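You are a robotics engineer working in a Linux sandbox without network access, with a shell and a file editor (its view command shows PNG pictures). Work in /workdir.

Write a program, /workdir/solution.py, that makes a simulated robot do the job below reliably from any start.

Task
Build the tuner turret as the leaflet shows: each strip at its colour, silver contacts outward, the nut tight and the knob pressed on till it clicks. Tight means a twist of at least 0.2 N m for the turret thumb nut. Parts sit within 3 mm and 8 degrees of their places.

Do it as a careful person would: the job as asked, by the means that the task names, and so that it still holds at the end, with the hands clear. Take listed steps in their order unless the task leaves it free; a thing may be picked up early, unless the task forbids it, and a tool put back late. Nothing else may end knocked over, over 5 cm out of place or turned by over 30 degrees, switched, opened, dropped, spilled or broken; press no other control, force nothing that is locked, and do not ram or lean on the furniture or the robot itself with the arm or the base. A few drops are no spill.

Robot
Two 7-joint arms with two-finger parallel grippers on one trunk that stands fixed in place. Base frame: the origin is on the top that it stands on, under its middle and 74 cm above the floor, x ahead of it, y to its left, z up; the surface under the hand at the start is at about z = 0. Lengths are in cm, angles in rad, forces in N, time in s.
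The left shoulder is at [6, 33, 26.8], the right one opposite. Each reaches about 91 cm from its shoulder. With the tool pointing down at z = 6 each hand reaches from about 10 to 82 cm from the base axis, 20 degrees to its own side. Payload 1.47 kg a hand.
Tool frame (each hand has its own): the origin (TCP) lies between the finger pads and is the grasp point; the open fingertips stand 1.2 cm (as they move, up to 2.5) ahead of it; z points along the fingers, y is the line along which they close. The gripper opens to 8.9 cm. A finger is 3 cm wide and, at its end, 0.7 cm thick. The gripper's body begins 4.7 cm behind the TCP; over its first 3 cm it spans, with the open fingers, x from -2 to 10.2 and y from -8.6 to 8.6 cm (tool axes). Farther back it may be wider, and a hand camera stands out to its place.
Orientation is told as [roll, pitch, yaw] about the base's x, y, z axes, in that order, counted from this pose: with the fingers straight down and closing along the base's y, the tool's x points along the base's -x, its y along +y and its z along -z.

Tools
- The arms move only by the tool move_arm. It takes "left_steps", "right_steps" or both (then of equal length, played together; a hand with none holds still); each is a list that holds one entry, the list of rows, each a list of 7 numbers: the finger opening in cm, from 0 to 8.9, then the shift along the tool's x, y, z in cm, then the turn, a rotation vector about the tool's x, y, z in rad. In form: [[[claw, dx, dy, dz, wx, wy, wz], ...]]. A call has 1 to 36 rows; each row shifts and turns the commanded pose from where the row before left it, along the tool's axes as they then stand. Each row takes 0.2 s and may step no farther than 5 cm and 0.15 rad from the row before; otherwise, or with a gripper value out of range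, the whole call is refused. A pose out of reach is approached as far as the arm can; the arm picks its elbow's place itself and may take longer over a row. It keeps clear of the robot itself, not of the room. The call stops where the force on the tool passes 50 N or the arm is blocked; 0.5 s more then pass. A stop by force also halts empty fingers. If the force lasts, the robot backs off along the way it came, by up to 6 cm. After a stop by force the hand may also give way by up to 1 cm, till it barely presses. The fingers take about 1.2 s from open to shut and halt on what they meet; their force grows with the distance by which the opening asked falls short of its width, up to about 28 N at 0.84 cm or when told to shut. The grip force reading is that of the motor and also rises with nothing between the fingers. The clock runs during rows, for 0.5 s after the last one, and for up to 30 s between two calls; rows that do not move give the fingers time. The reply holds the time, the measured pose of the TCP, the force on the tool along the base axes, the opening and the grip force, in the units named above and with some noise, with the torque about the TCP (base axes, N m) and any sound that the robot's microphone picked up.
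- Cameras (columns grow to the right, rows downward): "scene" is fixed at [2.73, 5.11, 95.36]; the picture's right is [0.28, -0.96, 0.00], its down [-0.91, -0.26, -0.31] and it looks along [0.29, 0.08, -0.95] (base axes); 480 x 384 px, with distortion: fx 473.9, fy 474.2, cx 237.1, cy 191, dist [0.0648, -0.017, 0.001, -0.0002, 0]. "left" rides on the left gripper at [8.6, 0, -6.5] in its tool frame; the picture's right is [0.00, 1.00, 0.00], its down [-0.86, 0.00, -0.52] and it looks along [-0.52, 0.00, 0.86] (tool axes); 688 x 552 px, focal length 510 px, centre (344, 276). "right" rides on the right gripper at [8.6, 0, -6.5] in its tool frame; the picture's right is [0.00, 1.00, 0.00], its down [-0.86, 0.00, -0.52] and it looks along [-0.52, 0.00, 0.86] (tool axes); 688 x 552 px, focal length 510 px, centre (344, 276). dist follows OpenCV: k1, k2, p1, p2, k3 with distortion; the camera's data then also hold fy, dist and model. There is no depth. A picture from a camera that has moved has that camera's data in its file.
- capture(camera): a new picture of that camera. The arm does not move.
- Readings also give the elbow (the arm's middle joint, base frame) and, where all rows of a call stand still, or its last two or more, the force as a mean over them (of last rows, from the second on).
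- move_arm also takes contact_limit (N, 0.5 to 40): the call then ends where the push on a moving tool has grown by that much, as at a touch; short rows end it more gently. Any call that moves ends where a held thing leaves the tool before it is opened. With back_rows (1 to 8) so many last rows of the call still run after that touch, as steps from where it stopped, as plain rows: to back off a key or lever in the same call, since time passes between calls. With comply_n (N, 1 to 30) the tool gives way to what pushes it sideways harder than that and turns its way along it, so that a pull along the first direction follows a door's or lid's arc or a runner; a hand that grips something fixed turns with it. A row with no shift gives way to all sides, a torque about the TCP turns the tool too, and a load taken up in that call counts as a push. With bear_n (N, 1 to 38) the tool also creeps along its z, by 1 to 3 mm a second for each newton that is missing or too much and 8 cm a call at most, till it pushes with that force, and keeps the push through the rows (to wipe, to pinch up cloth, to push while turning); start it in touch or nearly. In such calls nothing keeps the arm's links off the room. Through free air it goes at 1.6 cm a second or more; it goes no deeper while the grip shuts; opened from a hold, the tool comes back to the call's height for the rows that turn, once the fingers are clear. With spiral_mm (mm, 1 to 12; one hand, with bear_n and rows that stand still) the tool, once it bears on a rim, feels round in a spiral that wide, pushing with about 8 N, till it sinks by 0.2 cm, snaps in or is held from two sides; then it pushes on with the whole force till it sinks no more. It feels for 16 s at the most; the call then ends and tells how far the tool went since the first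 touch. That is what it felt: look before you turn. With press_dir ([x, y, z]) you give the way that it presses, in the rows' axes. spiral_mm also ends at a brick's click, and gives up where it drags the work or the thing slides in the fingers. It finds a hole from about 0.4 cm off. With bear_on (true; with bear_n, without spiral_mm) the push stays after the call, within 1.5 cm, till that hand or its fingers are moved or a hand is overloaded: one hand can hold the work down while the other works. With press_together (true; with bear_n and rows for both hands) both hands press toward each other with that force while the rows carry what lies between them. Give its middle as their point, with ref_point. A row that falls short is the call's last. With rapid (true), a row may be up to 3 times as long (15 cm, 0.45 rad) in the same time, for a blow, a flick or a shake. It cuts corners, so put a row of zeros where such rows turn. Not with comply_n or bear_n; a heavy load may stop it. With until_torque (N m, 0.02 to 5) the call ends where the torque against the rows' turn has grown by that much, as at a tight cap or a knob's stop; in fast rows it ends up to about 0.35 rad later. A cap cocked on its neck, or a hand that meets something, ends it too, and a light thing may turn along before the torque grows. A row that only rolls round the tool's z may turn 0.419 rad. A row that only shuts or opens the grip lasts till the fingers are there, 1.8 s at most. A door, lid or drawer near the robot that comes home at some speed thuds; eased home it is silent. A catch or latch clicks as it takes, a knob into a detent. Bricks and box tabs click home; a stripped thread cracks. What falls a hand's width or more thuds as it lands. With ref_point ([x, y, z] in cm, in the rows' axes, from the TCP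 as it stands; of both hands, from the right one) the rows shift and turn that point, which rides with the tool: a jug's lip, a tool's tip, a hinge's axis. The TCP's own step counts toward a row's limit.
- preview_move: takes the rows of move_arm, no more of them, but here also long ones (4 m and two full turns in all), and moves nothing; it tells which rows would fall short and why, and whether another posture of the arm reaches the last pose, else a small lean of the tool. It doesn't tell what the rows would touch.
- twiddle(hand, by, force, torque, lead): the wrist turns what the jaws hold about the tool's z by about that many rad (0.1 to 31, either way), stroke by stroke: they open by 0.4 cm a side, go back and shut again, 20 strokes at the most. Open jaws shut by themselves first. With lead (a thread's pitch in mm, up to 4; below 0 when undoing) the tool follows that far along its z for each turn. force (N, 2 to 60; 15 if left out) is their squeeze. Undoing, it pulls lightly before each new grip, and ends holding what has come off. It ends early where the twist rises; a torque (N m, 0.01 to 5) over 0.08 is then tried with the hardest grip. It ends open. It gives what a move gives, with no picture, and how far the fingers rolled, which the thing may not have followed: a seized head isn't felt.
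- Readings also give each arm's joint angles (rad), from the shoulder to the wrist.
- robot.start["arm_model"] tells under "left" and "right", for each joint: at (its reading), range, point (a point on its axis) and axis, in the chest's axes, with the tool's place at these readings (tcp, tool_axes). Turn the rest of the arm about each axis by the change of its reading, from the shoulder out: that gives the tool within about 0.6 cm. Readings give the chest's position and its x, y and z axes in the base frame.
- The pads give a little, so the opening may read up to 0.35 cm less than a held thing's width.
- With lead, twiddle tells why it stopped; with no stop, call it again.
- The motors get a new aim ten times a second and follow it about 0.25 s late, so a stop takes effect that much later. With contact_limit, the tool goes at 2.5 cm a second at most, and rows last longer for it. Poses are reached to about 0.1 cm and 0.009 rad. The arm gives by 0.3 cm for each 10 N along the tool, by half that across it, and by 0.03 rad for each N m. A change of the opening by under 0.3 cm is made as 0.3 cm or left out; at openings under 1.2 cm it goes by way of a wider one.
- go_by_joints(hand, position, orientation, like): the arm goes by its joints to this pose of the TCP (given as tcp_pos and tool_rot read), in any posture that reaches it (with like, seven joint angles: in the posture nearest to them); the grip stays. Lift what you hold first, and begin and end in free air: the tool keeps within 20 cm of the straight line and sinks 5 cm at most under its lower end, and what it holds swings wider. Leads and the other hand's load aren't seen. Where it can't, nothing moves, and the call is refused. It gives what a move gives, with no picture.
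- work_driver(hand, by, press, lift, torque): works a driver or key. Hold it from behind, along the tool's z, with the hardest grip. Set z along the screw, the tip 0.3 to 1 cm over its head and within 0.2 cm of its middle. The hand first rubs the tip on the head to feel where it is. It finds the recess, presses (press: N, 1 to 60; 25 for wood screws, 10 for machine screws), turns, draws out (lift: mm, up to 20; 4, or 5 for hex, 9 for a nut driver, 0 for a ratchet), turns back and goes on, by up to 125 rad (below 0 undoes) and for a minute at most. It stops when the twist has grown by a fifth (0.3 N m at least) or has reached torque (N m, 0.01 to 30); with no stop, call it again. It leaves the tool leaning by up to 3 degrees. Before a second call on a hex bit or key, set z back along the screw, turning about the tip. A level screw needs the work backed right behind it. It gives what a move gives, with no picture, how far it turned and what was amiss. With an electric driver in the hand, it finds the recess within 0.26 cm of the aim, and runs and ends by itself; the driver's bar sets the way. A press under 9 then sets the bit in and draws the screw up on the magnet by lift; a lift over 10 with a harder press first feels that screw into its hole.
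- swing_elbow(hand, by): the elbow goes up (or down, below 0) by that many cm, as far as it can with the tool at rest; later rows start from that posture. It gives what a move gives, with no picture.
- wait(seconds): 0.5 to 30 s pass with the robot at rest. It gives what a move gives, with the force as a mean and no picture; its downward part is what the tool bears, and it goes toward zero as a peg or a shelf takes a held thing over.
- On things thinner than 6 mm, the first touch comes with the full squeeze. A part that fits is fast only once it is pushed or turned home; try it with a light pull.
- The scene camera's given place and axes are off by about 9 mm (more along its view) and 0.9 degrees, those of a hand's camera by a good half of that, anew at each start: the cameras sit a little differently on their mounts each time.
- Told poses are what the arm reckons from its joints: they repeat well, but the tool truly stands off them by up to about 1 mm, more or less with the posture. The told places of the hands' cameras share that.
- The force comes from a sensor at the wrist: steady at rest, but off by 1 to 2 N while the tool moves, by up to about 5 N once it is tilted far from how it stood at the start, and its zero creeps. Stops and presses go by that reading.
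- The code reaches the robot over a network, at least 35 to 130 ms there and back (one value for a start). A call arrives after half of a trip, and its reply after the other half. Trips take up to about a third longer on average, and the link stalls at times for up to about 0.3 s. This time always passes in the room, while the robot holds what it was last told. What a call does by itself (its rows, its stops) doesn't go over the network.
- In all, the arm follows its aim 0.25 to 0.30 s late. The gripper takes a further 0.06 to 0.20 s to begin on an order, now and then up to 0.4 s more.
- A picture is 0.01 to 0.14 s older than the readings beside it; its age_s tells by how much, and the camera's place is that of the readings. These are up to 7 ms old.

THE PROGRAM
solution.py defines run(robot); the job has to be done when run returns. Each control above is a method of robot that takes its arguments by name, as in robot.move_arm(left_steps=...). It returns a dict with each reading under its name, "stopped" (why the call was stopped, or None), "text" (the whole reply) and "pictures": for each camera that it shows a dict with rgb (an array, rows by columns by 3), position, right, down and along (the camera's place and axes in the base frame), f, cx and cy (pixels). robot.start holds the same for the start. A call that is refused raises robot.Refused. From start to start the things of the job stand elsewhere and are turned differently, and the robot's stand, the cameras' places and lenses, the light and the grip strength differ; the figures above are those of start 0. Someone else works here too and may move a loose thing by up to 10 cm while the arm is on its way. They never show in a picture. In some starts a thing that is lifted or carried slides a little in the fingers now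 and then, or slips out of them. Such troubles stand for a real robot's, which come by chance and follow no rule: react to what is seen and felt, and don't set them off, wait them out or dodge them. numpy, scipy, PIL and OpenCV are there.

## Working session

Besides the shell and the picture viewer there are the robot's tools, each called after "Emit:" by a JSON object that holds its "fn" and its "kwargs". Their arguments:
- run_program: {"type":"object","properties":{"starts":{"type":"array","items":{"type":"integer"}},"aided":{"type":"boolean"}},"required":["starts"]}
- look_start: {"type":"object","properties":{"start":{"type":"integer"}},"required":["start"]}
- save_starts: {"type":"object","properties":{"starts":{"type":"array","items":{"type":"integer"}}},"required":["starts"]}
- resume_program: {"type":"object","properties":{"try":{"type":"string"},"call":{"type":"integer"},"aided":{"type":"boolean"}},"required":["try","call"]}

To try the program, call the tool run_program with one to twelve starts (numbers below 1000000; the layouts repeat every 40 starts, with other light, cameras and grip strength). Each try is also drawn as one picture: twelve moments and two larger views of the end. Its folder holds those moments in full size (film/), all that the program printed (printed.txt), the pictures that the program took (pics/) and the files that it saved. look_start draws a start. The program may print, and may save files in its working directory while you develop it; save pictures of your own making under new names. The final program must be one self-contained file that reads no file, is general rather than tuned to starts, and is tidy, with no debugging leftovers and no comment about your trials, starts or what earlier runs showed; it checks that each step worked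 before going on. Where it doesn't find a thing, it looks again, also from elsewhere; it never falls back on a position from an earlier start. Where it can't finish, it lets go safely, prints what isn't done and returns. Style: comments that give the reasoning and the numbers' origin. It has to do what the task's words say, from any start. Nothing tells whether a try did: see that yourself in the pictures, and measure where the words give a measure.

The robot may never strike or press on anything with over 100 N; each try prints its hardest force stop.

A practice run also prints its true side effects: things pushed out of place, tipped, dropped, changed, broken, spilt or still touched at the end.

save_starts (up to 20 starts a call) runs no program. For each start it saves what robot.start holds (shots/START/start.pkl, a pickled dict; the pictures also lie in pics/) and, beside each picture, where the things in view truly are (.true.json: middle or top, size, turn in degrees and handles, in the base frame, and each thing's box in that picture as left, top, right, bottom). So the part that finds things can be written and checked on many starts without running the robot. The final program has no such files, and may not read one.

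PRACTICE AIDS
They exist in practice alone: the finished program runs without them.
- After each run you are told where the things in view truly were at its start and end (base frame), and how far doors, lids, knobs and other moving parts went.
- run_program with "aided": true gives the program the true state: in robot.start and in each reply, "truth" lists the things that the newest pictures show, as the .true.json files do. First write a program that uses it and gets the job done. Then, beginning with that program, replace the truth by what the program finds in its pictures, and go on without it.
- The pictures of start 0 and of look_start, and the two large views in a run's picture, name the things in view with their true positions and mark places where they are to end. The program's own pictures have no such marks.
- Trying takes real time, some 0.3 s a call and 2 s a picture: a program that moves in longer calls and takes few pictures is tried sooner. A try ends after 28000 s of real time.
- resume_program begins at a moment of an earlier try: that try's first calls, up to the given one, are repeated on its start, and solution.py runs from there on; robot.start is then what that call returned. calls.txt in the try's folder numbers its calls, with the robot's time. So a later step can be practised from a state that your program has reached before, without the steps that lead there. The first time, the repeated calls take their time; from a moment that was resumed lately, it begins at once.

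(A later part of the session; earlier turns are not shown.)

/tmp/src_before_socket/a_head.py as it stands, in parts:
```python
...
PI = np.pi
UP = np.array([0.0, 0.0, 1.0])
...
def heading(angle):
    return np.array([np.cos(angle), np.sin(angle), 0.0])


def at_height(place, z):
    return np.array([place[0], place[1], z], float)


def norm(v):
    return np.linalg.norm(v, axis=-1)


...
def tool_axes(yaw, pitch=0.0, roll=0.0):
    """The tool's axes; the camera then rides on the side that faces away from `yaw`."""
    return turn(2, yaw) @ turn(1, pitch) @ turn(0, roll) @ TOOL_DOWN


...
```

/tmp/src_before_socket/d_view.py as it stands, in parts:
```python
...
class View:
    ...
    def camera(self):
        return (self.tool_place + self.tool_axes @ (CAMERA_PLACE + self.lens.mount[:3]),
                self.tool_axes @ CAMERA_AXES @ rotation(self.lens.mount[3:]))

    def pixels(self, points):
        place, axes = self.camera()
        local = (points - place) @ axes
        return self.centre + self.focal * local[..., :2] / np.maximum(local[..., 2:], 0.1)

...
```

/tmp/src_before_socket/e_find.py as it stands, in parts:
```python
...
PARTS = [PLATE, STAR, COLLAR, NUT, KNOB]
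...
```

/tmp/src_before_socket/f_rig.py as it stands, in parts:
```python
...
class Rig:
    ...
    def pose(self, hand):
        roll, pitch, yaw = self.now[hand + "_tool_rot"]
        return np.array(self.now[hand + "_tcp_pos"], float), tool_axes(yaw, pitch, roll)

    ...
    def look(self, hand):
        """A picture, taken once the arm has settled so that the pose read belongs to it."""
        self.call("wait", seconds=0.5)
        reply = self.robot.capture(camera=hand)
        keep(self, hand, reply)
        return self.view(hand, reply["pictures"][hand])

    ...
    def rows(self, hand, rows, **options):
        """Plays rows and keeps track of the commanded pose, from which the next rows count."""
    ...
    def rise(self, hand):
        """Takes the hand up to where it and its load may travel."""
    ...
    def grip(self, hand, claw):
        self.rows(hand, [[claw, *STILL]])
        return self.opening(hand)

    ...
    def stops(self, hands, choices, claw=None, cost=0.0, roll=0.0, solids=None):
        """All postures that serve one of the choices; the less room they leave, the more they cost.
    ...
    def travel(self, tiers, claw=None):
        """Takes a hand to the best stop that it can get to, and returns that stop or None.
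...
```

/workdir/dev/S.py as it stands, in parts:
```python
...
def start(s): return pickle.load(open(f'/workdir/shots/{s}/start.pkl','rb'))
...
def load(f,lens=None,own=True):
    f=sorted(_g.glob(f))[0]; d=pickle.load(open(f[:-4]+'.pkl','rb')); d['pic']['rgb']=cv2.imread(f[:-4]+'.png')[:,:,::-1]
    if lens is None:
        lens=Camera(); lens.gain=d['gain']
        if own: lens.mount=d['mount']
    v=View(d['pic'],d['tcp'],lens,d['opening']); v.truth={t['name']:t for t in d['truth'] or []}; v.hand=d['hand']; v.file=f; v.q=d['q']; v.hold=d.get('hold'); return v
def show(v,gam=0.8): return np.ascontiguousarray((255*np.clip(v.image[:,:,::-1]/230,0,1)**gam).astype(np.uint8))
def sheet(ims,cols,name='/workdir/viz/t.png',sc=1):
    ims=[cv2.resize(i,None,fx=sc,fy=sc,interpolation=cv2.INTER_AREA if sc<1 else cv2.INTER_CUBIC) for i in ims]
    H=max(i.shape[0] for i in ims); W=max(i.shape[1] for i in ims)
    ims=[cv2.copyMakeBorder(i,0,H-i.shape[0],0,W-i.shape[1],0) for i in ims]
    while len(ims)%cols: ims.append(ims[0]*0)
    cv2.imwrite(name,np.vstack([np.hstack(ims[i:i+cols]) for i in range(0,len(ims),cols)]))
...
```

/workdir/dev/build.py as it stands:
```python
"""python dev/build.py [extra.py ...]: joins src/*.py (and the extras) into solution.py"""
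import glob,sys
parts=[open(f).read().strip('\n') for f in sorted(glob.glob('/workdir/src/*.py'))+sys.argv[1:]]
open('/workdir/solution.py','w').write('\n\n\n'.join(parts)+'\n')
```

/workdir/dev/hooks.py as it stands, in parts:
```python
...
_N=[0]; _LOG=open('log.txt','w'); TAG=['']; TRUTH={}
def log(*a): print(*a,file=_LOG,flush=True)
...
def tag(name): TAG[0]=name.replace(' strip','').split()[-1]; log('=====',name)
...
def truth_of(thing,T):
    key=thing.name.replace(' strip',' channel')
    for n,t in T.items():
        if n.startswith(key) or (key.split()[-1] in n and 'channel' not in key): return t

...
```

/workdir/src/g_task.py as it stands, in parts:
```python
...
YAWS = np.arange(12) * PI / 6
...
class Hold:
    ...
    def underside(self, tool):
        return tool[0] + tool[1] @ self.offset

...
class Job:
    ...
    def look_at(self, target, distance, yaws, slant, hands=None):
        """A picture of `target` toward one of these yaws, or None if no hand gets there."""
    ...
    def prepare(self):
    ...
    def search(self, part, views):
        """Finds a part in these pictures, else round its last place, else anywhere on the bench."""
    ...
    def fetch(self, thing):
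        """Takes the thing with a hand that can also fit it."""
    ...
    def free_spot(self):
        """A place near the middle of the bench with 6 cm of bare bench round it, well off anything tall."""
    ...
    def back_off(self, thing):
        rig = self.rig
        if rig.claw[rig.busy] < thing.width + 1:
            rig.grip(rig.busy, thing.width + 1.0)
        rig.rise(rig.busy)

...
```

```bash
cd /workdir; for d in runs/036*; do echo "## $d"; grep -h "^DROP\|^LIES\|^TROUBLE\|^FITTED [a-z]* [pscn][lto][a-z]* [0-9]\|^FITTED knob\|^LOST" $d/log.txt | cut -c1-110 | awk '{printf "%s | ", $0} /^(TROUBLE|FITTED)/{print ""}' | sed 's/drum \[/D[/; s/FITTED.*/OK/' | cut -c1-260; done
```

```text
## runs/036_start40
OK
OK
OK
OK
OK
OK
OK
OK
OK
OK
LOST in go_by_joints 485.9 stopped (left hand): the held thing left the tool; the commanded pose is now the me | TROUBLE the fingers met something over the pink strip | 
OK
DROP retaining plate h 17.6 0.25 [38.53  8.74 17.9 ] | LIES ([38.4, 8.5, 0.7], 0) D[26.99  8.    3.13] | OK
DROP detent star h 17.6 0.71 [31.26  2.82 17.76] | LIES ([31.6, 2.7, 2.0], 0) D[26.99  8.    3.13] | TROUBLE the detent star wasn't found | 
DROP nylon collar h 16.6 0 [27.5  -4.39 16.57] | LIES ([27.4, -4.4, 0.5], 0) D[26.99  8.    3.13] | OK
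DROP thumb nut h 17.6 0.96 [32.49 -6.9  18.46] | LIES ([38.7, -11.0, 1.3], 90) D[26.99  8.    3.13] | TROUBLE the thumb nut isn't where it was | 
DROP knob h 17.6 0.77 [25.35  3.92 18.12] | LIES None D[26.99  8.    3.13] | OK
## runs/036_start48
OK
OK
OK
OK
OK
OK
OK
OK
OK
OK
OK
OK
DROP retaining plate h 17.6 0.93 [36.72 -8.53 17.84] | LIES ([36.1, -8.0, 0.7], 0) D[26.99  7.97  3.13] | OK
DROP detent star h 17.6 0.52 [33.7   3.78 17.87] | LIES ([37.3, 3.8, 0.6], 180) D[26.99  7.97  3.13] | TROUBLE the detent star wasn't found | 
DROP nylon collar h 17.6 0.69 [31.72  2.24 18.53] | LIES ([38.7, -7.9, 0.7], 90) D[26.99  7.97  3.13] | TROUBLE the fingers missed the nylon collar | 
DROP thumb nut h 17.6 0.53 [28.19 -1.76 18.29] | LIES ([13.0, -12.3, 1.3], 90) D[26.99  7.97  3.13] | TROUBLE the thumb nut isn't where it was | 
TROUBLE the knob isn't where it was | 
## runs/036_start50
OK
OK
OK
OK
OK
OK
OK
OK
OK
OK
OK
OK
DROP retaining plate h 7.2 0 [ 23.77 -19.96   7.15] | LIES ([23.7, -20.2, 0.7], 0) D[21.99  3.    3.15] | OK
DROP detent star h 8.4 0 [24.46 -9.51  8.37] | LIES ([24.6, -9.5, 0.6], 0) D[21.99  3.    3.15] | OK
DROP nylon collar h 11.0 0 [ 28.24 -26.63  10.98] | LIES ([28.3, -26.8, 0.5], 0) D[21.99  3.    3.15] | OK
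DROP thumb nut h 10.1 0 [10.95 -5.1  10.09] | LIES ([10.4, 1.8, 0.7], 180) D[21.99  3.    3.15] | TROUBLE the thumb nut isn't where it was | 
DROP knob h 17.6 0.34 [  9.18 -12.17  19.94] | LIES None D[21.99  3.    3.15] | OK
## runs/036_start54
OK
OK
OK
OK
OK
OK
OK
OK
OK
OK
OK
OK
DROP retaining plate h 12.3 0 [21.82 -5.02 12.26] | LIES ([21.8, -5.2, 0.7], 0) D[26.98  7.99  3.13] | OK
DROP detent star h 17.6 0.33 [33.62 -2.47 17.44] | LIES ([33.7, -2.5, 0.6], 0) D[26.98  7.99  3.13] | OK
DROP nylon collar h 17.6 0.3 [39.12 -3.52 17.6 ] | LIES ([39.6, -6.2, 0.5], 0) D[26.98  7.99  3.13] | OK
DROP thumb nut h 14.0 0 [11.85  6.53 13.99] | LIES ([11.9, 6.6, 0.7], 0) D[26.98  7.99  3.13] | DROP knob h 17.6 0.78 [24.43 -2.32 17.97] | LIES None drum [26.98  7.99  3.13] | OK
## runs/036_start56
OK
OK
OK
OK
OK
OK
OK
LOST in go_by_joints 424.1 stopped (left hand): the held thing left the tool; the commanded pose is now the me | OK
OK
OK
OK
OK
DROP retaining plate h 17.6 0.85 [20.94  1.95 17.98] | LIES ([10.3, 0.6, 0.7], 0) D[21.99  3.    3.15] | OK
DROP detent star h 17.6 0.49 [ 35.82 -11.78  18.72] | LIES ([35.9, -11.3, 0.6], 0) D[21.99  3.    3.15] | OK
DROP nylon collar h 17.6 0.65 [24.46 -0.96 18.06] | LIES ([25.6, -8.2, 0.5], 180) D[21.99  3.    3.15] | OK
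DROP thumb nut h 12.8 0 [18.93 -7.48 12.76] | LIES ([8.5, -12.7, 0.7], 180) D[21.99  3.    3.15] | TROUBLE the thumb nut didn't get tight | 
DROP knob h 17.6 0.82 [19.56 -7.3  20.67] | LIES None D[21.99  3.    3.15] | TROUBLE the fingers missed the knob | 
## runs/036_start57
OK
OK
OK
OK
OK
OK
OK
OK
OK
OK
OK
OK
DROP retaining plate h 17.6 0.51 [31.04 -6.07 17.9 ] | LIES ([31.1, -6.0, 0.7], 0) D[21.99  2.97  3.14] | OK
DROP detent star h 17.6 0.68 [26.64  2.7  18.25] | LIES ([36.9, 4.6, 0.6], 180) D[21.99  2.97  3.14] | TROUBLE the detent star wasn't found | 
DROP nylon collar h 17.6 0.87 [20.4   4.47 17.9 ] | LIES ([20.6, 4.4, 10.4], 0) D[21.99  2.97  3.14] | TROUBLE the nylon collar isn't where it was | 
DROP thumb nut h 9.7 0 [  8.91 -13.03   9.64] | LIES ([9.0, -13.1, 0.7], 0) D[21.99  2.97  3.14] | DROP knob h 15.8 0 [ 15.95 -21.15  15.88] | LIES None drum [21.99  2.97  3.14] | OK
## runs/036_start58
OK
OK
OK
OK
OK
OK
OK
OK
OK
OK
OK
OK
DROP retaining plate h 17.6 0.29 [ 32.98 -11.74  18.33] | LIES ([32.8, -12.2, 0.7], 0) D[27.06  7.94  3.14] | OK
DROP detent star h 17.6 0.56 [32.19  5.97 17.76] | LIES ([37.8, 0.9, 0.6], 180) D[27.06  7.94  3.14] | TROUBLE the detent star wasn't found | 
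DROP nylon collar h 17.6 0.39 [39.01  1.98 17.94] | LIES ([38.9, 2.1, 1.7], 0) D[27.06  7.94  3.14] | TROUBLE the nylon collar isn't where it was | 
DROP thumb nut h 17.6 0.16 [22.49 -6.28 18.01] | LIES ([22.4, -6.2, 0.7], 0) D[27.06  7.94  3.14] | DROP knob h 17.6 0.95 [11.17 -7.83 17.59] | LIES ([11.3, -7.8, 1.0], 0) drum [27.06  7.94  3.14] | OK
## runs/036_start59
OK
OK
OK
OK
OK
OK
OK
OK
OK
OK
OK
OK
LOST in move_arm 557.5 stopped in row 2 (right hand): the held thing left the tool; the commanded pose is now  | DROP retaining plate h 10.7 0 [ 32.85 -11.01  10.76] | LIES ([32.9, -11.0, 0.7], 0) D[26.98  8.06  3.14] | OK
DROP detent star h 17.6 0.57 [32.43  3.36 17.71] | LIES ([32.4, 3.9, 2.0], 0) D[26.98  8.06  3.14] | TROUBLE the detent star wasn't found | 
DROP nylon collar h 17.6 0.4 [29.23 -9.15 19.56] | LIES ([29.2, -9.1, 0.5], 0) D[26.98  8.06  3.14] | OK
DROP thumb nut h 12.3 0 [16.05 11.54 12.29] | LIES ([16.0, 11.6, 0.7], 0) D[26.98  8.06  3.14] | DROP knob h 11.5 0 [15.09 -5.51 11.41] | LIES ([15.2, -5.6, 1.0], 0) drum [26.98  8.06  3.14] | OK
## runs/036_start60
OK
OK
OK
OK
OK
OK
OK
OK
OK
OK
LOST in go_by_joints 520.9 None ['heard: thud'] | OK
OK
DROP retaining plate h 11.7 0 [ 29.69 -17.39  11.6 ] | LIES ([29.5, -17.5, 0.7], 0) D[22.    3.    3.15] | OK
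DROP detent star h 17.6 0.32 [30.36  3.13 17.99] | LIES ([30.5, 3.3, 1.3], 22) D[22.    3.    3.15] | TROUBLE the detent star wasn't found | 
DROP nylon collar h 8.5 0 [12.38 -4.22  8.52] | LIES ([12.9, -4.6, 0.5], 0) D[22.    3.    3.15] | OK
DROP thumb nut h 17.6 0.69 [21.83 -0.66 18.38] | LIES ([19.0, -16.3, 0.7], 0) D[22.    3.    3.15] | DROP knob h 17.6 0.57 [30.45 -8.37 19.3 ] | LIES None drum [22.    3.    3.15] | TROUBLE the knob isn't where it was | 
## runs/036_start89
OK
OK
OK
OK
OK
OK
OK
OK
OK
OK
OK
OK
DROP retaining plate h 17.6 0.23 [26.79  4.66 17.73] | LIES ([26.8, 4.5, 0.7], 0) D[27.06 17.94  3.16] | OK
DROP detent star h 17.6 0.98 [27.64 17.12 18.04] | LIES ([29.1, 4.3, 0.6], 0) D[27.06 17.94  3.16] | OK
DROP nylon collar h 13.2 0 [34.97 -5.21 13.32] | LIES ([37.3, -9.4, 0.5], 0) D[27.06 17.94  3.16] | OK
DROP thumb nut h 6.7 0 [15.94 18.65  6.8 ] | LIES ([16.0, 18.7, 0.7], 0) D[27.06 17.94  3.16] | DROP knob h 11.2 0 [ 6.71 10.27 11.25] | LIES None drum [27.06 17.94  3.16] | OK
```

```bash
cd /workdir && cat > dev/x_pcollect.py <<'EOF'
def run(robot):
    job=Job(robot); rig=job.rig; job.prepare()
    rng=np.random.default_rng(int(abs(sum(robot.start['right_tcp_pos']))*100+job.block[0]*1000))
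    out=dict(block=job.block,sockets=job.sockets,drum=job.drum,wall=rig.wall,drops=[])
    for part in PARTS:
        try:
            for _ in range(3):
                try: hold=job.fetch(part); break
                except Setback: job.back_off(part); job.search(part,[rig.look(rig.busy)])
            else: continue
            hand=hold.hand; kind=rng.integers(3)
            spot=job.free_spot() if kind==0 else at_height(job.drum,0)+rng.uniform(3,8)*heading(rng.uniform(0,7))
            tilt=rng.uniform(0.5,1.3) if kind==0 else rng.uniform(0,0.6)
            for t in (tilt,tilt/2,0):
                ch={}
                for yaw in YAWS:
                    R=tool_axes(yaw,t); ch[yaw]=[(spot+21*UP-R@hold.offset,R)]
                if rig.travel([rig.stops([hand],ch)]): break
            spot=hold.underside(rig.pose(hand)); del rig.holds[hand]
            rig.rows(hand,[[part.width+1,*(rng.normal(size=2)*0.3),0,*(rng.normal(size=3)*0.03)]])
            name=part.name.split()[-1]; tag('drop'+name); TRUTH.clear(); n0=_N[0]
            for k in (0,4,8): job.look_at(at_height(spot,2),40,YAWS[k:k+3],0.4)
            t=truth_of(part,TRUTH); n1=_N[0]
            target=np.array(t['centre']) if t else at_height(spot,2)
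            for k in (0,4,8): job.look_at(target,30,(YAWS+PI/3)[k:k+3],0.4)
            t=truth_of(part,TRUTH); log('LIES',name,spot,t and (t['centre'],t['tilt'],t['yaw']))
            out['drops'].append(dict(part=part.name,near=spot,far=(n0+1,n1),close=(n1+1,_N[0]),truth=t,others={p.name:p.place for p in PARTS if p is not part}))
            if t: part.place=at_height(t['centre'],0)
            pickle.dump(out,open('job.pkl','wb'))
        except Trouble as e:
            log('TROUBLE',e); rig.holds.clear(); rig.grip(rig.busy,5.0); rig.rise(rig.busy)
EOF
python dev/build.py dev/hooks.py dev/x_pcollect.py
```

```text
(no output)
```

Emit:
{"fn": "run_program", "kwargs": {"starts": [1,2,3,4,5,6,7,8,9,10,11,12], "aided": true}}

```text
start 1: the program ran to its end; ended at 504 s after 355 calls; force stops 0; side effects: none; picture: runs/037_start1/film.png
truly, at the start (base frame, cm): red channel strip middle [30.0, 19.4, 3.9], turned -71.0 degrees; orange channel strip middle [21.4, 29.2, 3.9], turned -71.0 degrees; yellow channel strip middle [27.4, 27.0, 3.9], turned -71.0 degrees; green channel strip middle [33.4, 24.8, 3.9], turned -71.0 degrees; blue channel strip middle [25.2, 17.8, 3.9], turned -71.0 degrees; purple channel strip middle [30.9, 32.3, 3.9], turned -71.0 degrees; grey channel strip middle [22.7, 25.4, 3.9], turned -71.0 degrees; white channel strip middle [28.7, 23.2, 3.9], turned -71.0 degrees; brown channel strip middle [34.7, 21.0, 3.9], turned -71.0 degrees; black channel strip middle [26.2, 30.8, 3.9], turned -71.0 degrees; pink channel strip middle [32.2, 28.6, 3.9], turned -71.0 degrees; teal channel strip middle [24.0, 21.6, 3.9], turned -71.0 degrees; retaining plate middle [2.8, -10.3, 0.7], turned -117.0 degrees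; detent star middle [28.1, -10.7, 0.6], turned -29.0 degrees; turret thumb nut middle [21.1, -13.1, 0.7], turned -112.0 degrees; channel knob middle [11.6, -11.4, 1.0], turned -118.0 degrees
truly, at the end (base frame, cm): red channel strip middle [30.0, 19.4, 3.9], turned -71.0 degrees; orange channel strip middle [21.4, 29.2, 3.9], turned -71.0 degrees; yellow channel strip middle [27.4, 27.0, 3.9], turned -71.0 degrees; green channel strip middle [33.4, 24.8, 3.9], turned -71.0 degrees; blue channel strip middle [25.2, 17.8, 3.9], turned -71.0 degrees; purple channel strip middle [30.9, 32.3, 3.9], turned -71.0 degrees; grey channel strip middle [22.7, 25.4, 3.9], turned -71.0 degrees; white channel strip middle [28.7, 23.2, 3.9], turned -71.0 degrees; brown channel strip middle [34.7, 21.0, 3.9], turned -71.0 degrees; black channel strip middle [26.2, 30.8, 3.9], turned -71.0 degrees; pink channel strip middle [32.2, 28.6, 3.9], turned -71.0 degrees; teal channel strip middle [24.0, 21.6, 3.9], turned -71.0 degrees; retaining plate middle [11.2, 12.4, 0.7], turned 72.0 degrees; detent star middle [18.2, -5.8, 0.8], turned -87.0 degrees; nylon collar middle [39.8, -25.7, 0.7], turned -81.0 degrees; turret thumb nut middle [39.2, 15.7, 1.3], turned -48.0 degrees

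start 2: the program ran to its end; ended at 431 s after 308 calls; force stops 0; side effects: none; picture: runs/037_start2/film.png
truly, at the start (base frame, cm): red channel strip middle [26.1, 39.4, 3.9], turned -94.0 degrees; orange channel strip middle [22.1, 51.7, 3.9], turned -94.0 degrees; yellow channel strip middle [26.8, 47.3, 3.9], turned -94.0 degrees; green channel strip middle [31.4, 43.0, 3.9], turned -94.0 degrees; blue channel strip middle [21.1, 39.8, 3.9], turned -94.0 degrees; purple channel strip middle [32.1, 50.9, 3.9], turned -94.0 degrees; grey channel strip middle [21.8, 47.7, 3.9], turned -94.0 degrees; white channel strip middle [26.4, 43.4, 3.9], turned -94.0 degrees; brown channel strip middle [31.1, 39.0, 3.9], turned -94.0 degrees; black channel strip middle [27.1, 51.3, 3.9], turned -94.0 degrees; pink channel strip middle [31.7, 46.9, 3.9], turned -94.0 degrees; teal channel strip middle [21.5, 43.7, 3.9], turned -94.0 degrees; retaining plate middle [34.9, 13.1, 0.7], turned -121.0 degrees; detent star middle [44.0, 38.7, 0.6], turned 170.0 degrees; nylon collar middle [38.4, 29.7, 0.5], turned 78.0 degrees; channel knob middle [24.8, 7.8, 1.0], turned -124.0 degrees
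truly, at the end (base frame, cm): red channel strip middle [26.1, 39.4, 3.9], turned -94.0 degrees; orange channel strip middle [22.1, 51.7, 3.9], turned -94.0 degrees; yellow channel strip middle [26.8, 47.3, 3.9], turned -94.0 degrees; green channel strip middle [31.4, 43.0, 3.9], turned -94.0 degrees; blue channel strip middle [21.1, 39.8, 3.9], turned -94.0 degrees; purple channel strip middle [32.1, 50.9, 3.9], turned -94.0 degrees; grey channel strip middle [21.8, 47.7, 3.9], turned -94.0 degrees; white channel strip middle [26.4, 43.4, 3.9], turned -94.0 degrees; brown channel strip middle [31.1, 39.0, 3.9], turned -94.0 degrees; black channel strip middle [27.1, 51.3, 3.9], turned -94.0 degrees; pink channel strip middle [31.7, 46.9, 3.9], turned -94.0 degrees; teal channel strip middle [21.5, 43.7, 3.9], turned -94.0 degrees; retaining plate middle [36.7, -14.2, 0.7], turned 4.0 degrees; detent star middle [33.7, 8.3, 0.6], turned -175.0 degrees; nylon collar middle [22.4, 36.5, 0.5], turned -90.0 degrees; turret thumb nut middle [8.5, 17.4, 0.7], turned -149.0 degrees

start 3: the program ran to its end; ended at 464 s after 344 calls; force stops 0; side effects: none; picture: runs/037_start3/film.png
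truly, at the start (base frame, cm): red channel strip middle [31.1, 17.9, 3.9], turned -89.0 degrees; orange channel strip middle [25.9, 29.8, 3.9], turned -89.0 degrees; yellow channel strip middle [31.0, 25.9, 3.9], turned -89.0 degrees; green channel strip middle [36.0, 22.0, 3.9], turned -89.0 degrees; blue channel strip middle [26.1, 17.8, 3.9], turned -89.0 degrees; purple channel strip middle [35.9, 30.0, 3.9], turned -89.0 degrees; grey channel strip middle [26.0, 25.8, 3.9], turned -89.0 degrees; white channel strip middle [31.0, 21.9, 3.9], turned -89.0 degrees; brown channel strip middle [36.1, 18.0, 3.9], turned -89.0 degrees; black channel strip middle [30.9, 29.9, 3.9], turned -89.0 degrees; pink channel strip middle [36.0, 26.0, 3.9], turned -89.0 degrees; teal channel strip middle [26.0, 21.8, 3.9], turned -89.0 degrees; retaining plate middle [33.9, -16.8, 0.7], turned 45.0 degrees; detent star middle [36.6, -5.6, 0.6], turned -156.0 degrees; nylon collar middle [12.4, -23.5, 0.5], turned -132.0 degrees; turret thumb nut middle [22.4, -14.1, 0.7], turned -145.0 degrees
truly, at the end (base frame, cm): red channel strip middle [31.1, 17.9, 3.9], turned -89.0 degrees; orange channel strip middle [25.9, 29.8, 3.9], turned -89.0 degrees; yellow channel strip middle [31.0, 25.9, 3.9], turned -89.0 degrees; green channel strip middle [36.0, 22.0, 3.9], turned -89.0 degrees; blue channel strip middle [26.1, 17.8, 3.9], turned -89.0 degrees; purple channel strip middle [35.9, 30.0, 3.9], turned -89.0 degrees; grey channel strip middle [26.0, 25.8, 3.9], turned -89.0 degrees; white channel strip middle [31.0, 21.9, 3.9], turned -89.0 degrees; brown channel strip middle [36.1, 18.0, 3.9], turned -89.0 degrees; black channel strip middle [30.9, 29.9, 3.9], turned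 -89.0 degrees; pink channel strip middle [36.0, 26.0, 3.9], turned -89.0 degrees; teal channel strip middle [26.0, 21.8, 3.9], turned -89.0 degrees; retaining plate middle [8.2, 12.3, 0.7], turned 121.0 degrees; detent star middle [34.2, 6.7, 0.6], turned -126.0 degrees; nylon collar middle [7.8, -2.8, 0.5], turned -81.0 degrees; turret thumb nut middle [41.4, -37.9, 1.3], turned -47.0 degrees

start 4: the program ran to its end; ended at 430 s after 341 calls; force stops 0; side effects: none; picture: runs/037_start4/film.png
truly, at the start (base frame, cm): red channel strip middle [29.5, 43.6, 3.9], turned -109.0 degrees; orange channel strip middle [28.6, 56.6, 3.9], turned -109.0 degrees; yellow channel strip middle [32.0, 51.2, 3.9], turned -109.0 degrees; green channel strip middle [35.5, 45.8, 3.9], turned -109.0 degrees; purple channel strip middle [38.0, 53.4, 3.9], turned -109.0 degrees; grey channel strip middle [27.3, 52.8, 3.9], turned -109.0 degrees; white channel strip middle [30.7, 47.4, 3.9], turned -109.0 degrees; brown channel strip middle [34.2, 42.0, 3.9], turned -109.0 degrees; black channel strip middle [33.3, 55.0, 3.9], turned -109.0 degrees; pink channel strip middle [36.7, 49.6, 3.9], turned -109.0 degrees; retaining plate middle [38.3, 5.0, 0.7], turned -66.0 degrees; detent star middle [20.1, 6.2, 0.6], turned -161.0 degrees; nylon collar middle [35.2, 18.0, 0.5], turned -26.0 degrees; turret thumb nut middle [13.9, 21.4, 0.7], turned 120.0 degrees; channel knob middle [32.1, 12.9, 1.0], turned 172.0 degrees; ion trap middle [30.7, -6.5, 0.5], turned 0.0 degrees
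truly, at the end (base frame, cm): purple channel strip middle [38.0, 53.4, 3.9], turned -109.0 degrees; black channel strip middle [33.3, 55.0, 3.9], turned -109.0 degrees; retaining plate middle [25.6, -15.5, 0.7], turned 116.0 degrees; detent star middle [36.1, 6.6, 0.6], turned 10.0 degrees; nylon collar middle [37.6, 21.9, 0.5], turned -62.0 degrees; turret thumb nut middle [30.3, -4.0, 0.9], turned -156.0 degrees; channel knob middle [7.5, 8.4, 1.0], turned -167.0 degrees; turret drum middle [27.0, 28.0, 8.1], turned -90.0 degrees; focus magnet middle [22.9, -7.0, 0.7], turned -90.0 degrees; ion trap middle [30.8, -6.9, 0.5], turned -2.0 degrees

start 5: the program ran to its end; ended at 451 s after 330 calls; force stops 0; side effects: none; picture: runs/037_start5/film.png
truly, at the start (base frame, cm): red channel strip middle [24.6, 24.2, 3.9], turned -93.0 degrees; orange channel strip middle [20.1, 36.4, 3.9], turned -93.0 degrees; yellow channel strip middle [24.9, 32.2, 3.9], turned -93.0 degrees; green channel strip middle [29.7, 28.0, 3.9], turned -93.0 degrees; blue channel strip middle [19.6, 24.4, 3.9], turned -93.0 degrees; purple channel strip middle [30.1, 35.9, 3.9], turned -93.0 degrees; grey channel strip middle [19.9, 32.4, 3.9], turned -93.0 degrees; white channel strip middle [24.7, 28.2, 3.9], turned -93.0 degrees; brown channel strip middle [29.6, 24.0, 3.9], turned -93.0 degrees; black channel strip middle [25.1, 36.2, 3.9], turned -93.0 degrees; pink channel strip middle [29.9, 32.0, 3.9], turned -93.0 degrees; teal channel strip middle [19.7, 28.4, 3.9], turned -93.0 degrees; retaining plate middle [23.1, -10.0, 0.7], turned -175.0 degrees; detent star middle [30.7, -14.4, 0.6], turned -175.0 degrees; nylon collar middle [36.5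, 16.5, 0.5], turned -134.0 degrees; turret thumb nut middle [15.0, -1.8, 0.7], turned 125.0 degrees
truly, at the end (base frame, cm): red channel strip middle [24.6, 24.2, 3.9], turned -93.0 degrees; orange channel strip middle [20.1, 36.4, 3.9], turned -93.0 degrees; grey channel strip middle [19.9, 32.4, 3.9], turned -93.0 degrees; brown channel strip middle [29.6, 24.0, 3.9], turned -93.0 degrees; teal channel strip middle [19.7, 28.4, 3.9], turned -93.0 degrees; retaining plate middle [42.9, 13.4, 0.7], turned 37.0 degrees; detent star middle [32.1, -5.6, 0.6], turned -49.0 degrees; nylon collar middle [17.5, -14.7, 0.7], turned -140.0 degrees; turret thumb nut middle [36.0, 8.6, 0.7], turned 23.0 degrees; channel knob middle [15.4, -10.1, 1.0], turned -142.0 degrees; turret drum middle [27.0, 8.0, 8.1], turned -90.0 degrees; strip block middle [24.6, 30.2, 1.5], turned -93.0 degrees; turret leaflet middle [57.4, 16.2, 13.3], turned -93.0 degrees; focus magnet middle [23.0, -27.0, 0.7], turned -90.0 degrees; ion trap middle [30.7, -26.5, 0.5], turned 0.0 degrees

start 6: the program ran to its end; ended at 531 s after 391 calls; force stops 0; side effects: none; picture: runs/037_start6/film.png
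truly, at the start (base frame, cm): red channel strip middle [18.3, 43.1, 3.9], turned -123.0 degrees; orange channel strip middle [20.7, 55.8, 3.9], turned -123.0 degrees; yellow channel strip middle [22.7, 49.8, 3.9], turned -123.0 degrees; green channel strip middle [24.6, 43.7, 3.9], turned -123.0 degrees; blue channel strip middle [14.1, 45.8, 3.9], turned -123.0 degrees; purple channel strip middle [29.1, 50.3, 3.9], turned -123.0 degrees; grey channel strip middle [18.5, 52.5, 3.9], turned -123.0 degrees; white channel strip middle [20.5, 46.4, 3.9], turned -123.0 degrees; brown channel strip middle [22.4, 40.3, 3.9], turned -123.0 degrees; black channel strip middle [24.9, 53.1, 3.9], turned -123.0 degrees; pink channel strip middle [26.9, 47.0, 3.9], turned -123.0 degrees; teal channel strip middle [16.3, 49.2, 3.9], turned -123.0 degrees; retaining plate middle [38.0, 2.3, 0.7], turned 75.0 degrees; detent star middle [41.3, 29.2, 0.6], turned 63.0 degrees; nylon collar middle [29.8, 14.1, 0.5], turned -54.0 degrees; turret thumb nut middle [23.3, 9.0, 0.7], turned 52.0 degrees
truly, at the end (base frame, cm): green channel strip middle [24.6, 43.7, 3.9], turned -123.0 degrees; brown channel strip middle [22.4, 40.3, 3.9], turned -123.0 degrees; retaining plate middle [16.1, 30.5, 0.7], turned 74.0 degrees; detent star middle [30.0, 5.0, 0.6], turned 114.0 degrees; nylon collar middle [34.8, 38.2, 0.5], turned -25.0 degrees; turret thumb nut middle [40.6, 36.6, 0.7], turned -55.0 degrees; channel knob middle [33.3, 30.7, 2.4], turned 159.0 degrees; turret drum middle [27.0, 28.0, 8.1], turned -90.0 degrees; strip block middle [21.4, 48.2, 1.5], turned -123.0 degrees; turret leaflet middle [59.1, 25.8, 13.3], turned -93.0 degrees

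start 7: the program ran to its end; ended at 442 s after 342 calls; force stops 0; side effects: none; picture: runs/037_start7/film.png
truly, at the start (base frame, cm): red channel strip middle [23.1, 22.1, 3.9], turned -87.0 degrees; yellow channel strip middle [22.7, 30.0, 3.9], turned -87.0 degrees; green channel strip middle [27.9, 26.3, 3.9], turned -87.0 degrees; blue channel strip middle [18.1, 21.8, 3.9], turned -87.0 degrees; purple channel strip middle [27.5, 34.3, 3.9], turned -87.0 degrees; grey channel strip middle [17.7, 29.8, 3.9], turned -87.0 degrees; white channel strip middle [22.9, 26.1, 3.9], turned -87.0 degrees; brown channel strip middle [28.1, 22.3, 3.9], turned -87.0 degrees; black channel strip middle [22.5, 34.0, 3.9], turned -87.0 degrees; pink channel strip middle [27.7, 30.3, 3.9], turned -87.0 degrees; teal channel strip middle [17.9, 25.8, 3.9], turned -87.0 degrees; retaining plate middle [27.7, -17.3, 0.7], turned 111.0 degrees; detent star middle [35.5, -7.8, 0.6], turned -4.0 degrees; nylon collar middle [25.3, -8.3, 0.5], turned 102.0 degrees; turret thumb nut middle [9.9, 6.3, 0.7], turned -166.0 degrees; channel knob middle [12.4, -7.6, 1.0], turned 127.0 degrees
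truly, at the end (base frame, cm): red channel strip middle [23.1, 22.1, 3.9], turned -87.0 degrees; orange channel strip middle [17.5, 33.8, 3.9], turned -87.0 degrees; yellow channel strip middle [22.7, 30.1, 3.9], turned -87.0 degrees; green channel strip middle [27.9, 26.3, 3.9], turned -87.0 degrees; blue channel strip middle [18.1, 21.8, 3.9], turned -87.0 degrees; purple channel strip middle [27.5, 34.3, 3.9], turned -87.0 degrees; grey channel strip middle [17.7, 29.8, 3.9], turned -87.0 degrees; white channel strip middle [22.9, 26.1, 3.9], turned -87.0 degrees; brown channel strip middle [28.1, 22.3, 3.9], turned -87.0 degrees; black channel strip middle [22.5, 34.1, 3.9], turned -87.0 degrees; pink channel strip middle [27.7, 30.3, 3.9], turned -87.0 degrees; teal channel strip middle [17.9, 25.8, 3.9], turned -87.0 degrees; retaining plate middle [21.1, 16.0, 0.8], turned -39.0 degrees; detent star middle [30.2, 9.4, 8.6], turned -72.0 degrees; nylon collar middle [11.2, 15.3, 0.7], turned -100.0 degrees; turret thumb nut middle [40.4, -15.7, 0.7], turned -74.0 degrees

start 8: the program ran to its end; ended at 465 s after 325 calls; force stops 0; side effects: tt nut on the floor; picture: runs/037_start8/film.png
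truly, at the start (base frame, cm): red channel strip middle [24.9, 21.4, 3.9], turned -86.0 degrees; orange channel strip middle [18.9, 33.0, 3.9], turned -86.0 degrees; yellow channel strip middle [24.2, 29.4, 3.9], turned -86.0 degrees; green channel strip middle [29.5, 25.8, 3.9], turned -86.0 degrees; blue channel strip middle [19.9, 21.0, 3.9], turned -86.0 degrees; purple channel strip middle [28.9, 33.8, 3.9], turned -86.0 degrees; grey channel strip middle [19.3, 29.0, 3.9], turned -86.0 degrees; white channel strip middle [24.5, 25.4, 3.9], turned -86.0 degrees; brown channel strip middle [29.8, 21.8, 3.9], turned -86.0 degrees; black channel strip middle [23.9, 33.4, 3.9], turned -86.0 degrees; pink channel strip middle [29.2, 29.8, 3.9], turned -86.0 degrees; teal channel strip middle [19.6, 25.0, 3.9], turned -86.0 degrees; retaining plate middle [37.6, -14.3, 0.7], turned 162.0 degrees; detent star middle [40.2, -1.8, 0.6], turned 168.0 degrees; nylon collar middle [33.0, -2.5, 0.5], turned -20.0 degrees; turret thumb nut middle [26.9, -10.9, 0.7], turned -27.0 degrees
truly, at the end (base frame, cm): red channel strip middle [24.9, 21.4, 3.9], turned -86.0 degrees; orange channel strip middle [18.9, 33.0, 3.9], turned -86.0 degrees; yellow channel strip middle [24.2, 29.4, 3.9], turned -86.0 degrees; green channel strip middle [29.5, 25.8, 3.9], turned -86.0 degrees; blue channel strip middle [19.9, 21.0, 3.9], turned -86.0 degrees; purple channel strip middle [28.9, 33.8, 3.9], turned -86.0 degrees; grey channel strip middle [19.3, 29.0, 3.9], turned -86.0 degrees; white channel strip middle [24.5, 25.4, 3.9], turned -86.0 degrees; brown channel strip middle [29.8, 21.8, 3.9], turned -86.0 degrees; black channel strip middle [23.9, 33.4, 3.9], turned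 -86.0 degrees; pink channel strip middle [29.2, 29.8, 3.9], turned -86.0 degrees; teal channel strip middle [19.6, 25.0, 3.9], turned -86.0 degrees; retaining plate middle [40.1, 6.3, 0.7], turned -175.0 degrees; detent star middle [36.7, 1.1, 0.6], turned -172.0 degrees; nylon collar middle [19.1, 14.8, 0.7], turned -164.0 degrees; channel knob middle [30.0, 14.5, 2.4], turned 17.0 degrees

start 9: the program ran to its end; ended at 483 s after 344 calls; force stops 0; side effects: none; picture: runs/037_start9/film.png
truly, at the start (base frame, cm): red channel strip middle [30.6, 32.3, 3.9], turned -115.0 degrees; orange channel strip middle [31.2, 45.3, 3.9], turned -115.0 degrees; yellow channel strip middle [34.0, 39.5, 3.9], turned -115.0 degrees; green channel strip middle [36.8, 33.7, 3.9], turned -115.0 degrees; blue channel strip middle [26.1, 34.4, 3.9], turned -115.0 degrees; purple channel strip middle [40.3, 41.0, 3.9], turned -115.0 degrees; grey channel strip middle [29.5, 41.6, 3.9], turned -115.0 degrees; white channel strip middle [32.3, 35.9, 3.9], turned -115.0 degrees; brown channel strip middle [35.1, 30.1, 3.9], turned -115.0 degrees; black channel strip middle [35.7, 43.1, 3.9], turned -115.0 degrees; pink channel strip middle [38.5, 37.4, 3.9], turned -115.0 degrees; teal channel strip middle [27.8, 38.0, 3.9], turned -115.0 degrees; retaining plate middle [25.0, 0.2, 0.7], turned -79.0 degrees; detent star middle [40.5, -9.0, 0.6], turned 177.0 degrees; nylon collar middle [34.8, -5.2, 0.5], turned 102.0 degrees; turret thumb nut middle [16.0, 18.7, 0.7], turned 127.0 degrees
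truly, at the end (base frame, cm):

start 10: the program ran to its end; ended at 511 s after 372 calls; force stops 0; side effects: none; picture: runs/037_start10/film.png
truly, at the start (base frame, cm): red channel strip middle [23.3, 16.8, 3.9], turned -113.0 degrees; orange channel strip middle [23.3, 29.8, 3.9], turned -113.0 degrees; yellow channel strip middle [26.4, 24.2, 3.9], turned -113.0 degrees; green channel strip middle [29.4, 18.5, 3.9], turned -113.0 degrees; blue channel strip middle [18.7, 18.7, 3.9], turned -113.0 degrees; purple channel strip middle [32.5, 25.9, 3.9], turned -113.0 degrees; grey channel strip middle [21.8, 26.1, 3.9], turned -113.0 degrees; white channel strip middle [24.8, 20.5, 3.9], turned -113.0 degrees; brown channel strip middle [27.9, 14.8, 3.9], turned -113.0 degrees; black channel strip middle [27.9, 27.8, 3.9], turned -113.0 degrees; pink channel strip middle [31.0, 22.2, 3.9], turned -113.0 degrees; teal channel strip middle [20.2, 22.4, 3.9], turned -113.0 degrees; retaining plate middle [23.9, -20.2, 0.7], turned 86.0 degrees; detent star middle [24.6, -9.7, 0.6], turned -29.0 degrees; nylon collar middle [28.4, -26.8, 0.5], turned 90.0 degrees; turret thumb nut middle [9.3, -5.2, 0.7], turned 2.0 degrees
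truly, at the end (base frame, cm): red channel strip middle [23.3, 16.8, 3.9], turned -113.0 degrees; orange channel strip middle [23.3, 29.8, 3.9], turned -113.0 degrees; yellow channel strip middle [26.4, 24.2, 3.9], turned -113.0 degrees; green channel strip middle [29.4, 18.5, 3.9], turned -113.0 degrees; blue channel strip middle [18.7, 18.7, 3.9], turned -113.0 degrees; purple channel strip middle [32.5, 25.9, 3.9], turned -113.0 degrees; grey channel strip middle [21.8, 26.1, 3.9], turned -113.0 degrees; white channel strip middle [24.8, 20.5, 3.9], turned -113.0 degrees; brown channel strip middle [27.9, 14.8, 3.9], turned -113.0 degrees; black channel strip middle [27.9, 27.8, 3.9], turned -113.0 degrees; pink channel strip middle [31.0, 22.2, 3.9], turned -113.0 degrees; teal channel strip middle [20.2, 22.4, 3.9], turned -113.0 degrees; retaining plate middle [22.7, -0.6, 8.7], turned 140.0 degrees; detent star middle [12.1, 2.6, 0.6], turned 2.0 degrees; nylon collar middle [24.3, 4.4, 8.7], turned 73.0 degrees; turret thumb nut middle [-6.0, 30.0, 1.3], turned 119.0 degrees

start 11: the program ran to its end; ended at 464 s after 345 calls; force stops 0; side effects: none; picture: runs/037_start11/film.png
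truly, at the start (base frame, cm): red channel strip middle [28.9, 23.9, 3.9], turned -89.0 degrees; orange channel strip middle [23.7, 35.8, 3.9], turned -89.0 degrees; yellow channel strip middle [28.8, 31.9, 3.9], turned -89.0 degrees; green channel strip middle [33.9, 28.0, 3.9], turned -89.0 degrees; blue channel strip middle [23.9, 23.8, 3.9], turned -89.0 degrees; purple channel strip middle [33.7, 36.0, 3.9], turned -89.0 degrees; grey channel strip middle [23.8, 31.8, 3.9], turned -89.0 degrees; white channel strip middle [28.9, 27.9, 3.9], turned -89.0 degrees; brown channel strip middle [33.9, 24.0, 3.9], turned -89.0 degrees; black channel strip middle [28.7, 35.9, 3.9], turned -89.0 degrees; pink channel strip middle [33.8, 32.0, 3.9], turned -89.0 degrees; teal channel strip middle [23.9, 27.8, 3.9], turned -89.0 degrees; retaining plate middle [32.8, -12.6, 0.7], turned -147.0 degrees; detent star middle [39.4, 8.1, 0.6], turned -41.0 degrees; nylon collar middle [39.9, 19.6, 0.5], turned -130.0 degrees; turret thumb nut middle [12.9, 8.1, 0.7], turned 158.0 degrees
truly, at the end (base frame, cm): red channel strip middle [28.9, 23.9, 3.9], turned -89.0 degrees; yellow channel strip middle [28.8, 31.9, 3.9], turned -89.0 degrees; green channel strip middle [33.9, 28.0, 3.9], turned -89.0 degrees; blue channel strip middle [23.9, 23.8, 3.9], turned -89.0 degrees; purple channel strip middle [33.7, 36.0, 3.9], turned -89.0 degrees; grey channel strip middle [23.8, 31.8, 3.9], turned -89.0 degrees; white channel strip middle [28.9, 27.9, 3.9], turned -89.0 degrees; brown channel strip middle [33.9, 24.0, 3.9], turned -89.0 degrees; pink channel strip middle [33.8, 32.0, 3.9], turned -89.0 degrees; teal channel strip middle [23.9, 27.8, 3.9], turned -89.0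 degrees; retaining plate middle [15.9, -1.4, 0.7], turned -78.0 degrees; detent star middle [47.8, 11.3, 0.6], turned 4.0 degrees; nylon collar middle [28.1, 17.2, 0.7], turned -67.0 degrees; turret thumb nut middle [35.3, -1.5, 0.7], turned 33.0 degrees; channel knob middle [17.4, 3.0, 1.6], turned 45.0 degrees; turret drum middle [27.0, 8.0, 8.1], turned -90.0 degrees

start 12: the program ran to its end; ended at 469 s after 367 calls; force stops 0; side effects: none; picture: runs/037_start12/film.png
truly, at the start (base frame, cm): red channel strip middle [29.0, 25.1, 3.9], turned -75.0 degrees; orange channel strip middle [21.1, 35.4, 3.9], turned -75.0 degrees; yellow channel strip middle [27.0, 32.8, 3.9], turned -75.0 degrees; green channel strip middle [32.8, 30.2, 3.9], turned -75.0 degrees; blue channel strip middle [24.2, 23.8, 3.9], turned -75.0 degrees; purple channel strip middle [30.8, 38.0, 3.9], turned -75.0 degrees; grey channel strip middle [22.1, 31.5, 3.9], turned -75.0 degrees; white channel strip middle [28.0, 29.0, 3.9], turned -75.0 degrees; brown channel strip middle [33.9, 26.4, 3.9], turned -75.0 degrees; black channel strip middle [25.9, 36.7, 3.9], turned -75.0 degrees; pink channel strip middle [31.8, 34.1, 3.9], turned -75.0 degrees; teal channel strip middle [23.2, 27.7, 3.9], turned -75.0 degrees; retaining plate middle [31.7, -6.2, 0.7], turned -47.0 degrees; detent star middle [40.7, 9.9, 0.6], turned 31.0 degrees; nylon collar middle [8.5, 20.4, 0.5], turned -94.0 degrees; turret thumb nut middle [22.0, -10.7, 0.7], turned -155.0 degrees
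truly, at the end (base frame, cm): red channel strip middle [29.0, 25.1, 3.9], turned -75.0 degrees; yellow channel strip middle [27.0, 32.8, 3.9], turned -75.0 degrees; green channel strip middle [32.8, 30.2, 3.9], turned -75.0 degrees; blue channel strip middle [24.2, 23.8, 3.9], turned -75.0 degrees; grey channel strip middle [22.1, 31.5, 3.9], turned -75.0 degrees; white channel strip middle [28.0, 29.0, 3.9], turned -75.0 degrees; brown channel strip middle [33.9, 26.4, 3.9], turned -75.0 degrees; black channel strip middle [25.9, 36.7, 3.9], turned -75.0 degrees; pink channel strip middle [31.8, 34.1, 3.9], turned -75.0 degrees; teal channel strip middle [23.2, 27.7, 3.9], turned -75.0 degrees; retaining plate middle [42.3, 15.1, 0.7], turned -96.0 degrees; detent star middle [46.0, -0.8, 0.6], turned 74.0 degrees; nylon collar middle [46.7, -11.2, 0.5], turned 100.0 degrees; turret thumb nut middle [33.8, 18.8, 1.3], turned -179.0 degrees; channel knob middle [38.5, 13.9, 1.9], turned 20.0 degrees; turret drum middle [27.0, 8.0, 8.1], turned -90.0 degrees
```

```bash
cd /workdir; cat > /tmp/pd.py <<'EOF'
exec(open('/workdir/dev/S.py').read())
def pdrops():
    out=[]
    for d in sorted(_g.glob('/workdir/runs/037*'),key=lambda d:int(d.split('start')[1])):
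        J=pickle.load(open(d+'/job.pkl','rb'))
        for x in J['drops']:
            x['part']=[p for p in PARTS if p.name==x['part']][0]; x['dir']=d; x['J']=J; x['id']=d.split('start')[1]+x['part'].name.split()[-1]
            out.append(x)
    return out
def pviews(x,k): return [load(f"{x['dir']}/v{n:03d}_*.png") for n in range(x[k][0],x[k][1]+1)]
def crop(v,c,r=4,n=110):
    p=v.pixels(np.array(c,float)); h=r*v.focal/norm(v.camera()[0]-c); sc=n/(2*h)
    return cv2.warpAffine(show(v,0.7),np.array([[sc,0,n/2-sc*p[0]],[0,sc,n/2-sc*p[1]]]),(n,n),flags=cv2.INTER_CUBIC)
EOF
python - <<'EOF'
exec(open('/tmp/pd.py').read())
ims=[]
for part in PARTS:
  for x in pdrops():
    t=x['truth']
    if x['part'] is not part: continue
    if not t: print(x['id'],'no truth',x['near']); continue
    vs=pviews(x,'close'); im=np.hstack([crop(v,t['centre'],part.radius+1.3,90) for v in (vs*3)[:3]])
    cv2.putText(im,f"{x['id']} z{t['centre'][2]} t{t['tilt']} d{norm(np.array(t['centre'])[:2]-x['near'][:2]):.0f}",(2,11),0,0.42,(0,255,255),1); ims.append(im)
sheet(ims,6)
EOF
```

```text
Traceback (most recent call last):
  File "<stdin>", line 8, in <module>
    return _nx.concatenate(arrs, 1, dtype=dtype, casting=casting)
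           ~~~~~~~~~~~~~~~^^^^^^^^^^^^^^^^^^^^^^^^^^^^^^^^^^^^^^^
ValueError: need at least one array to concatenate
```

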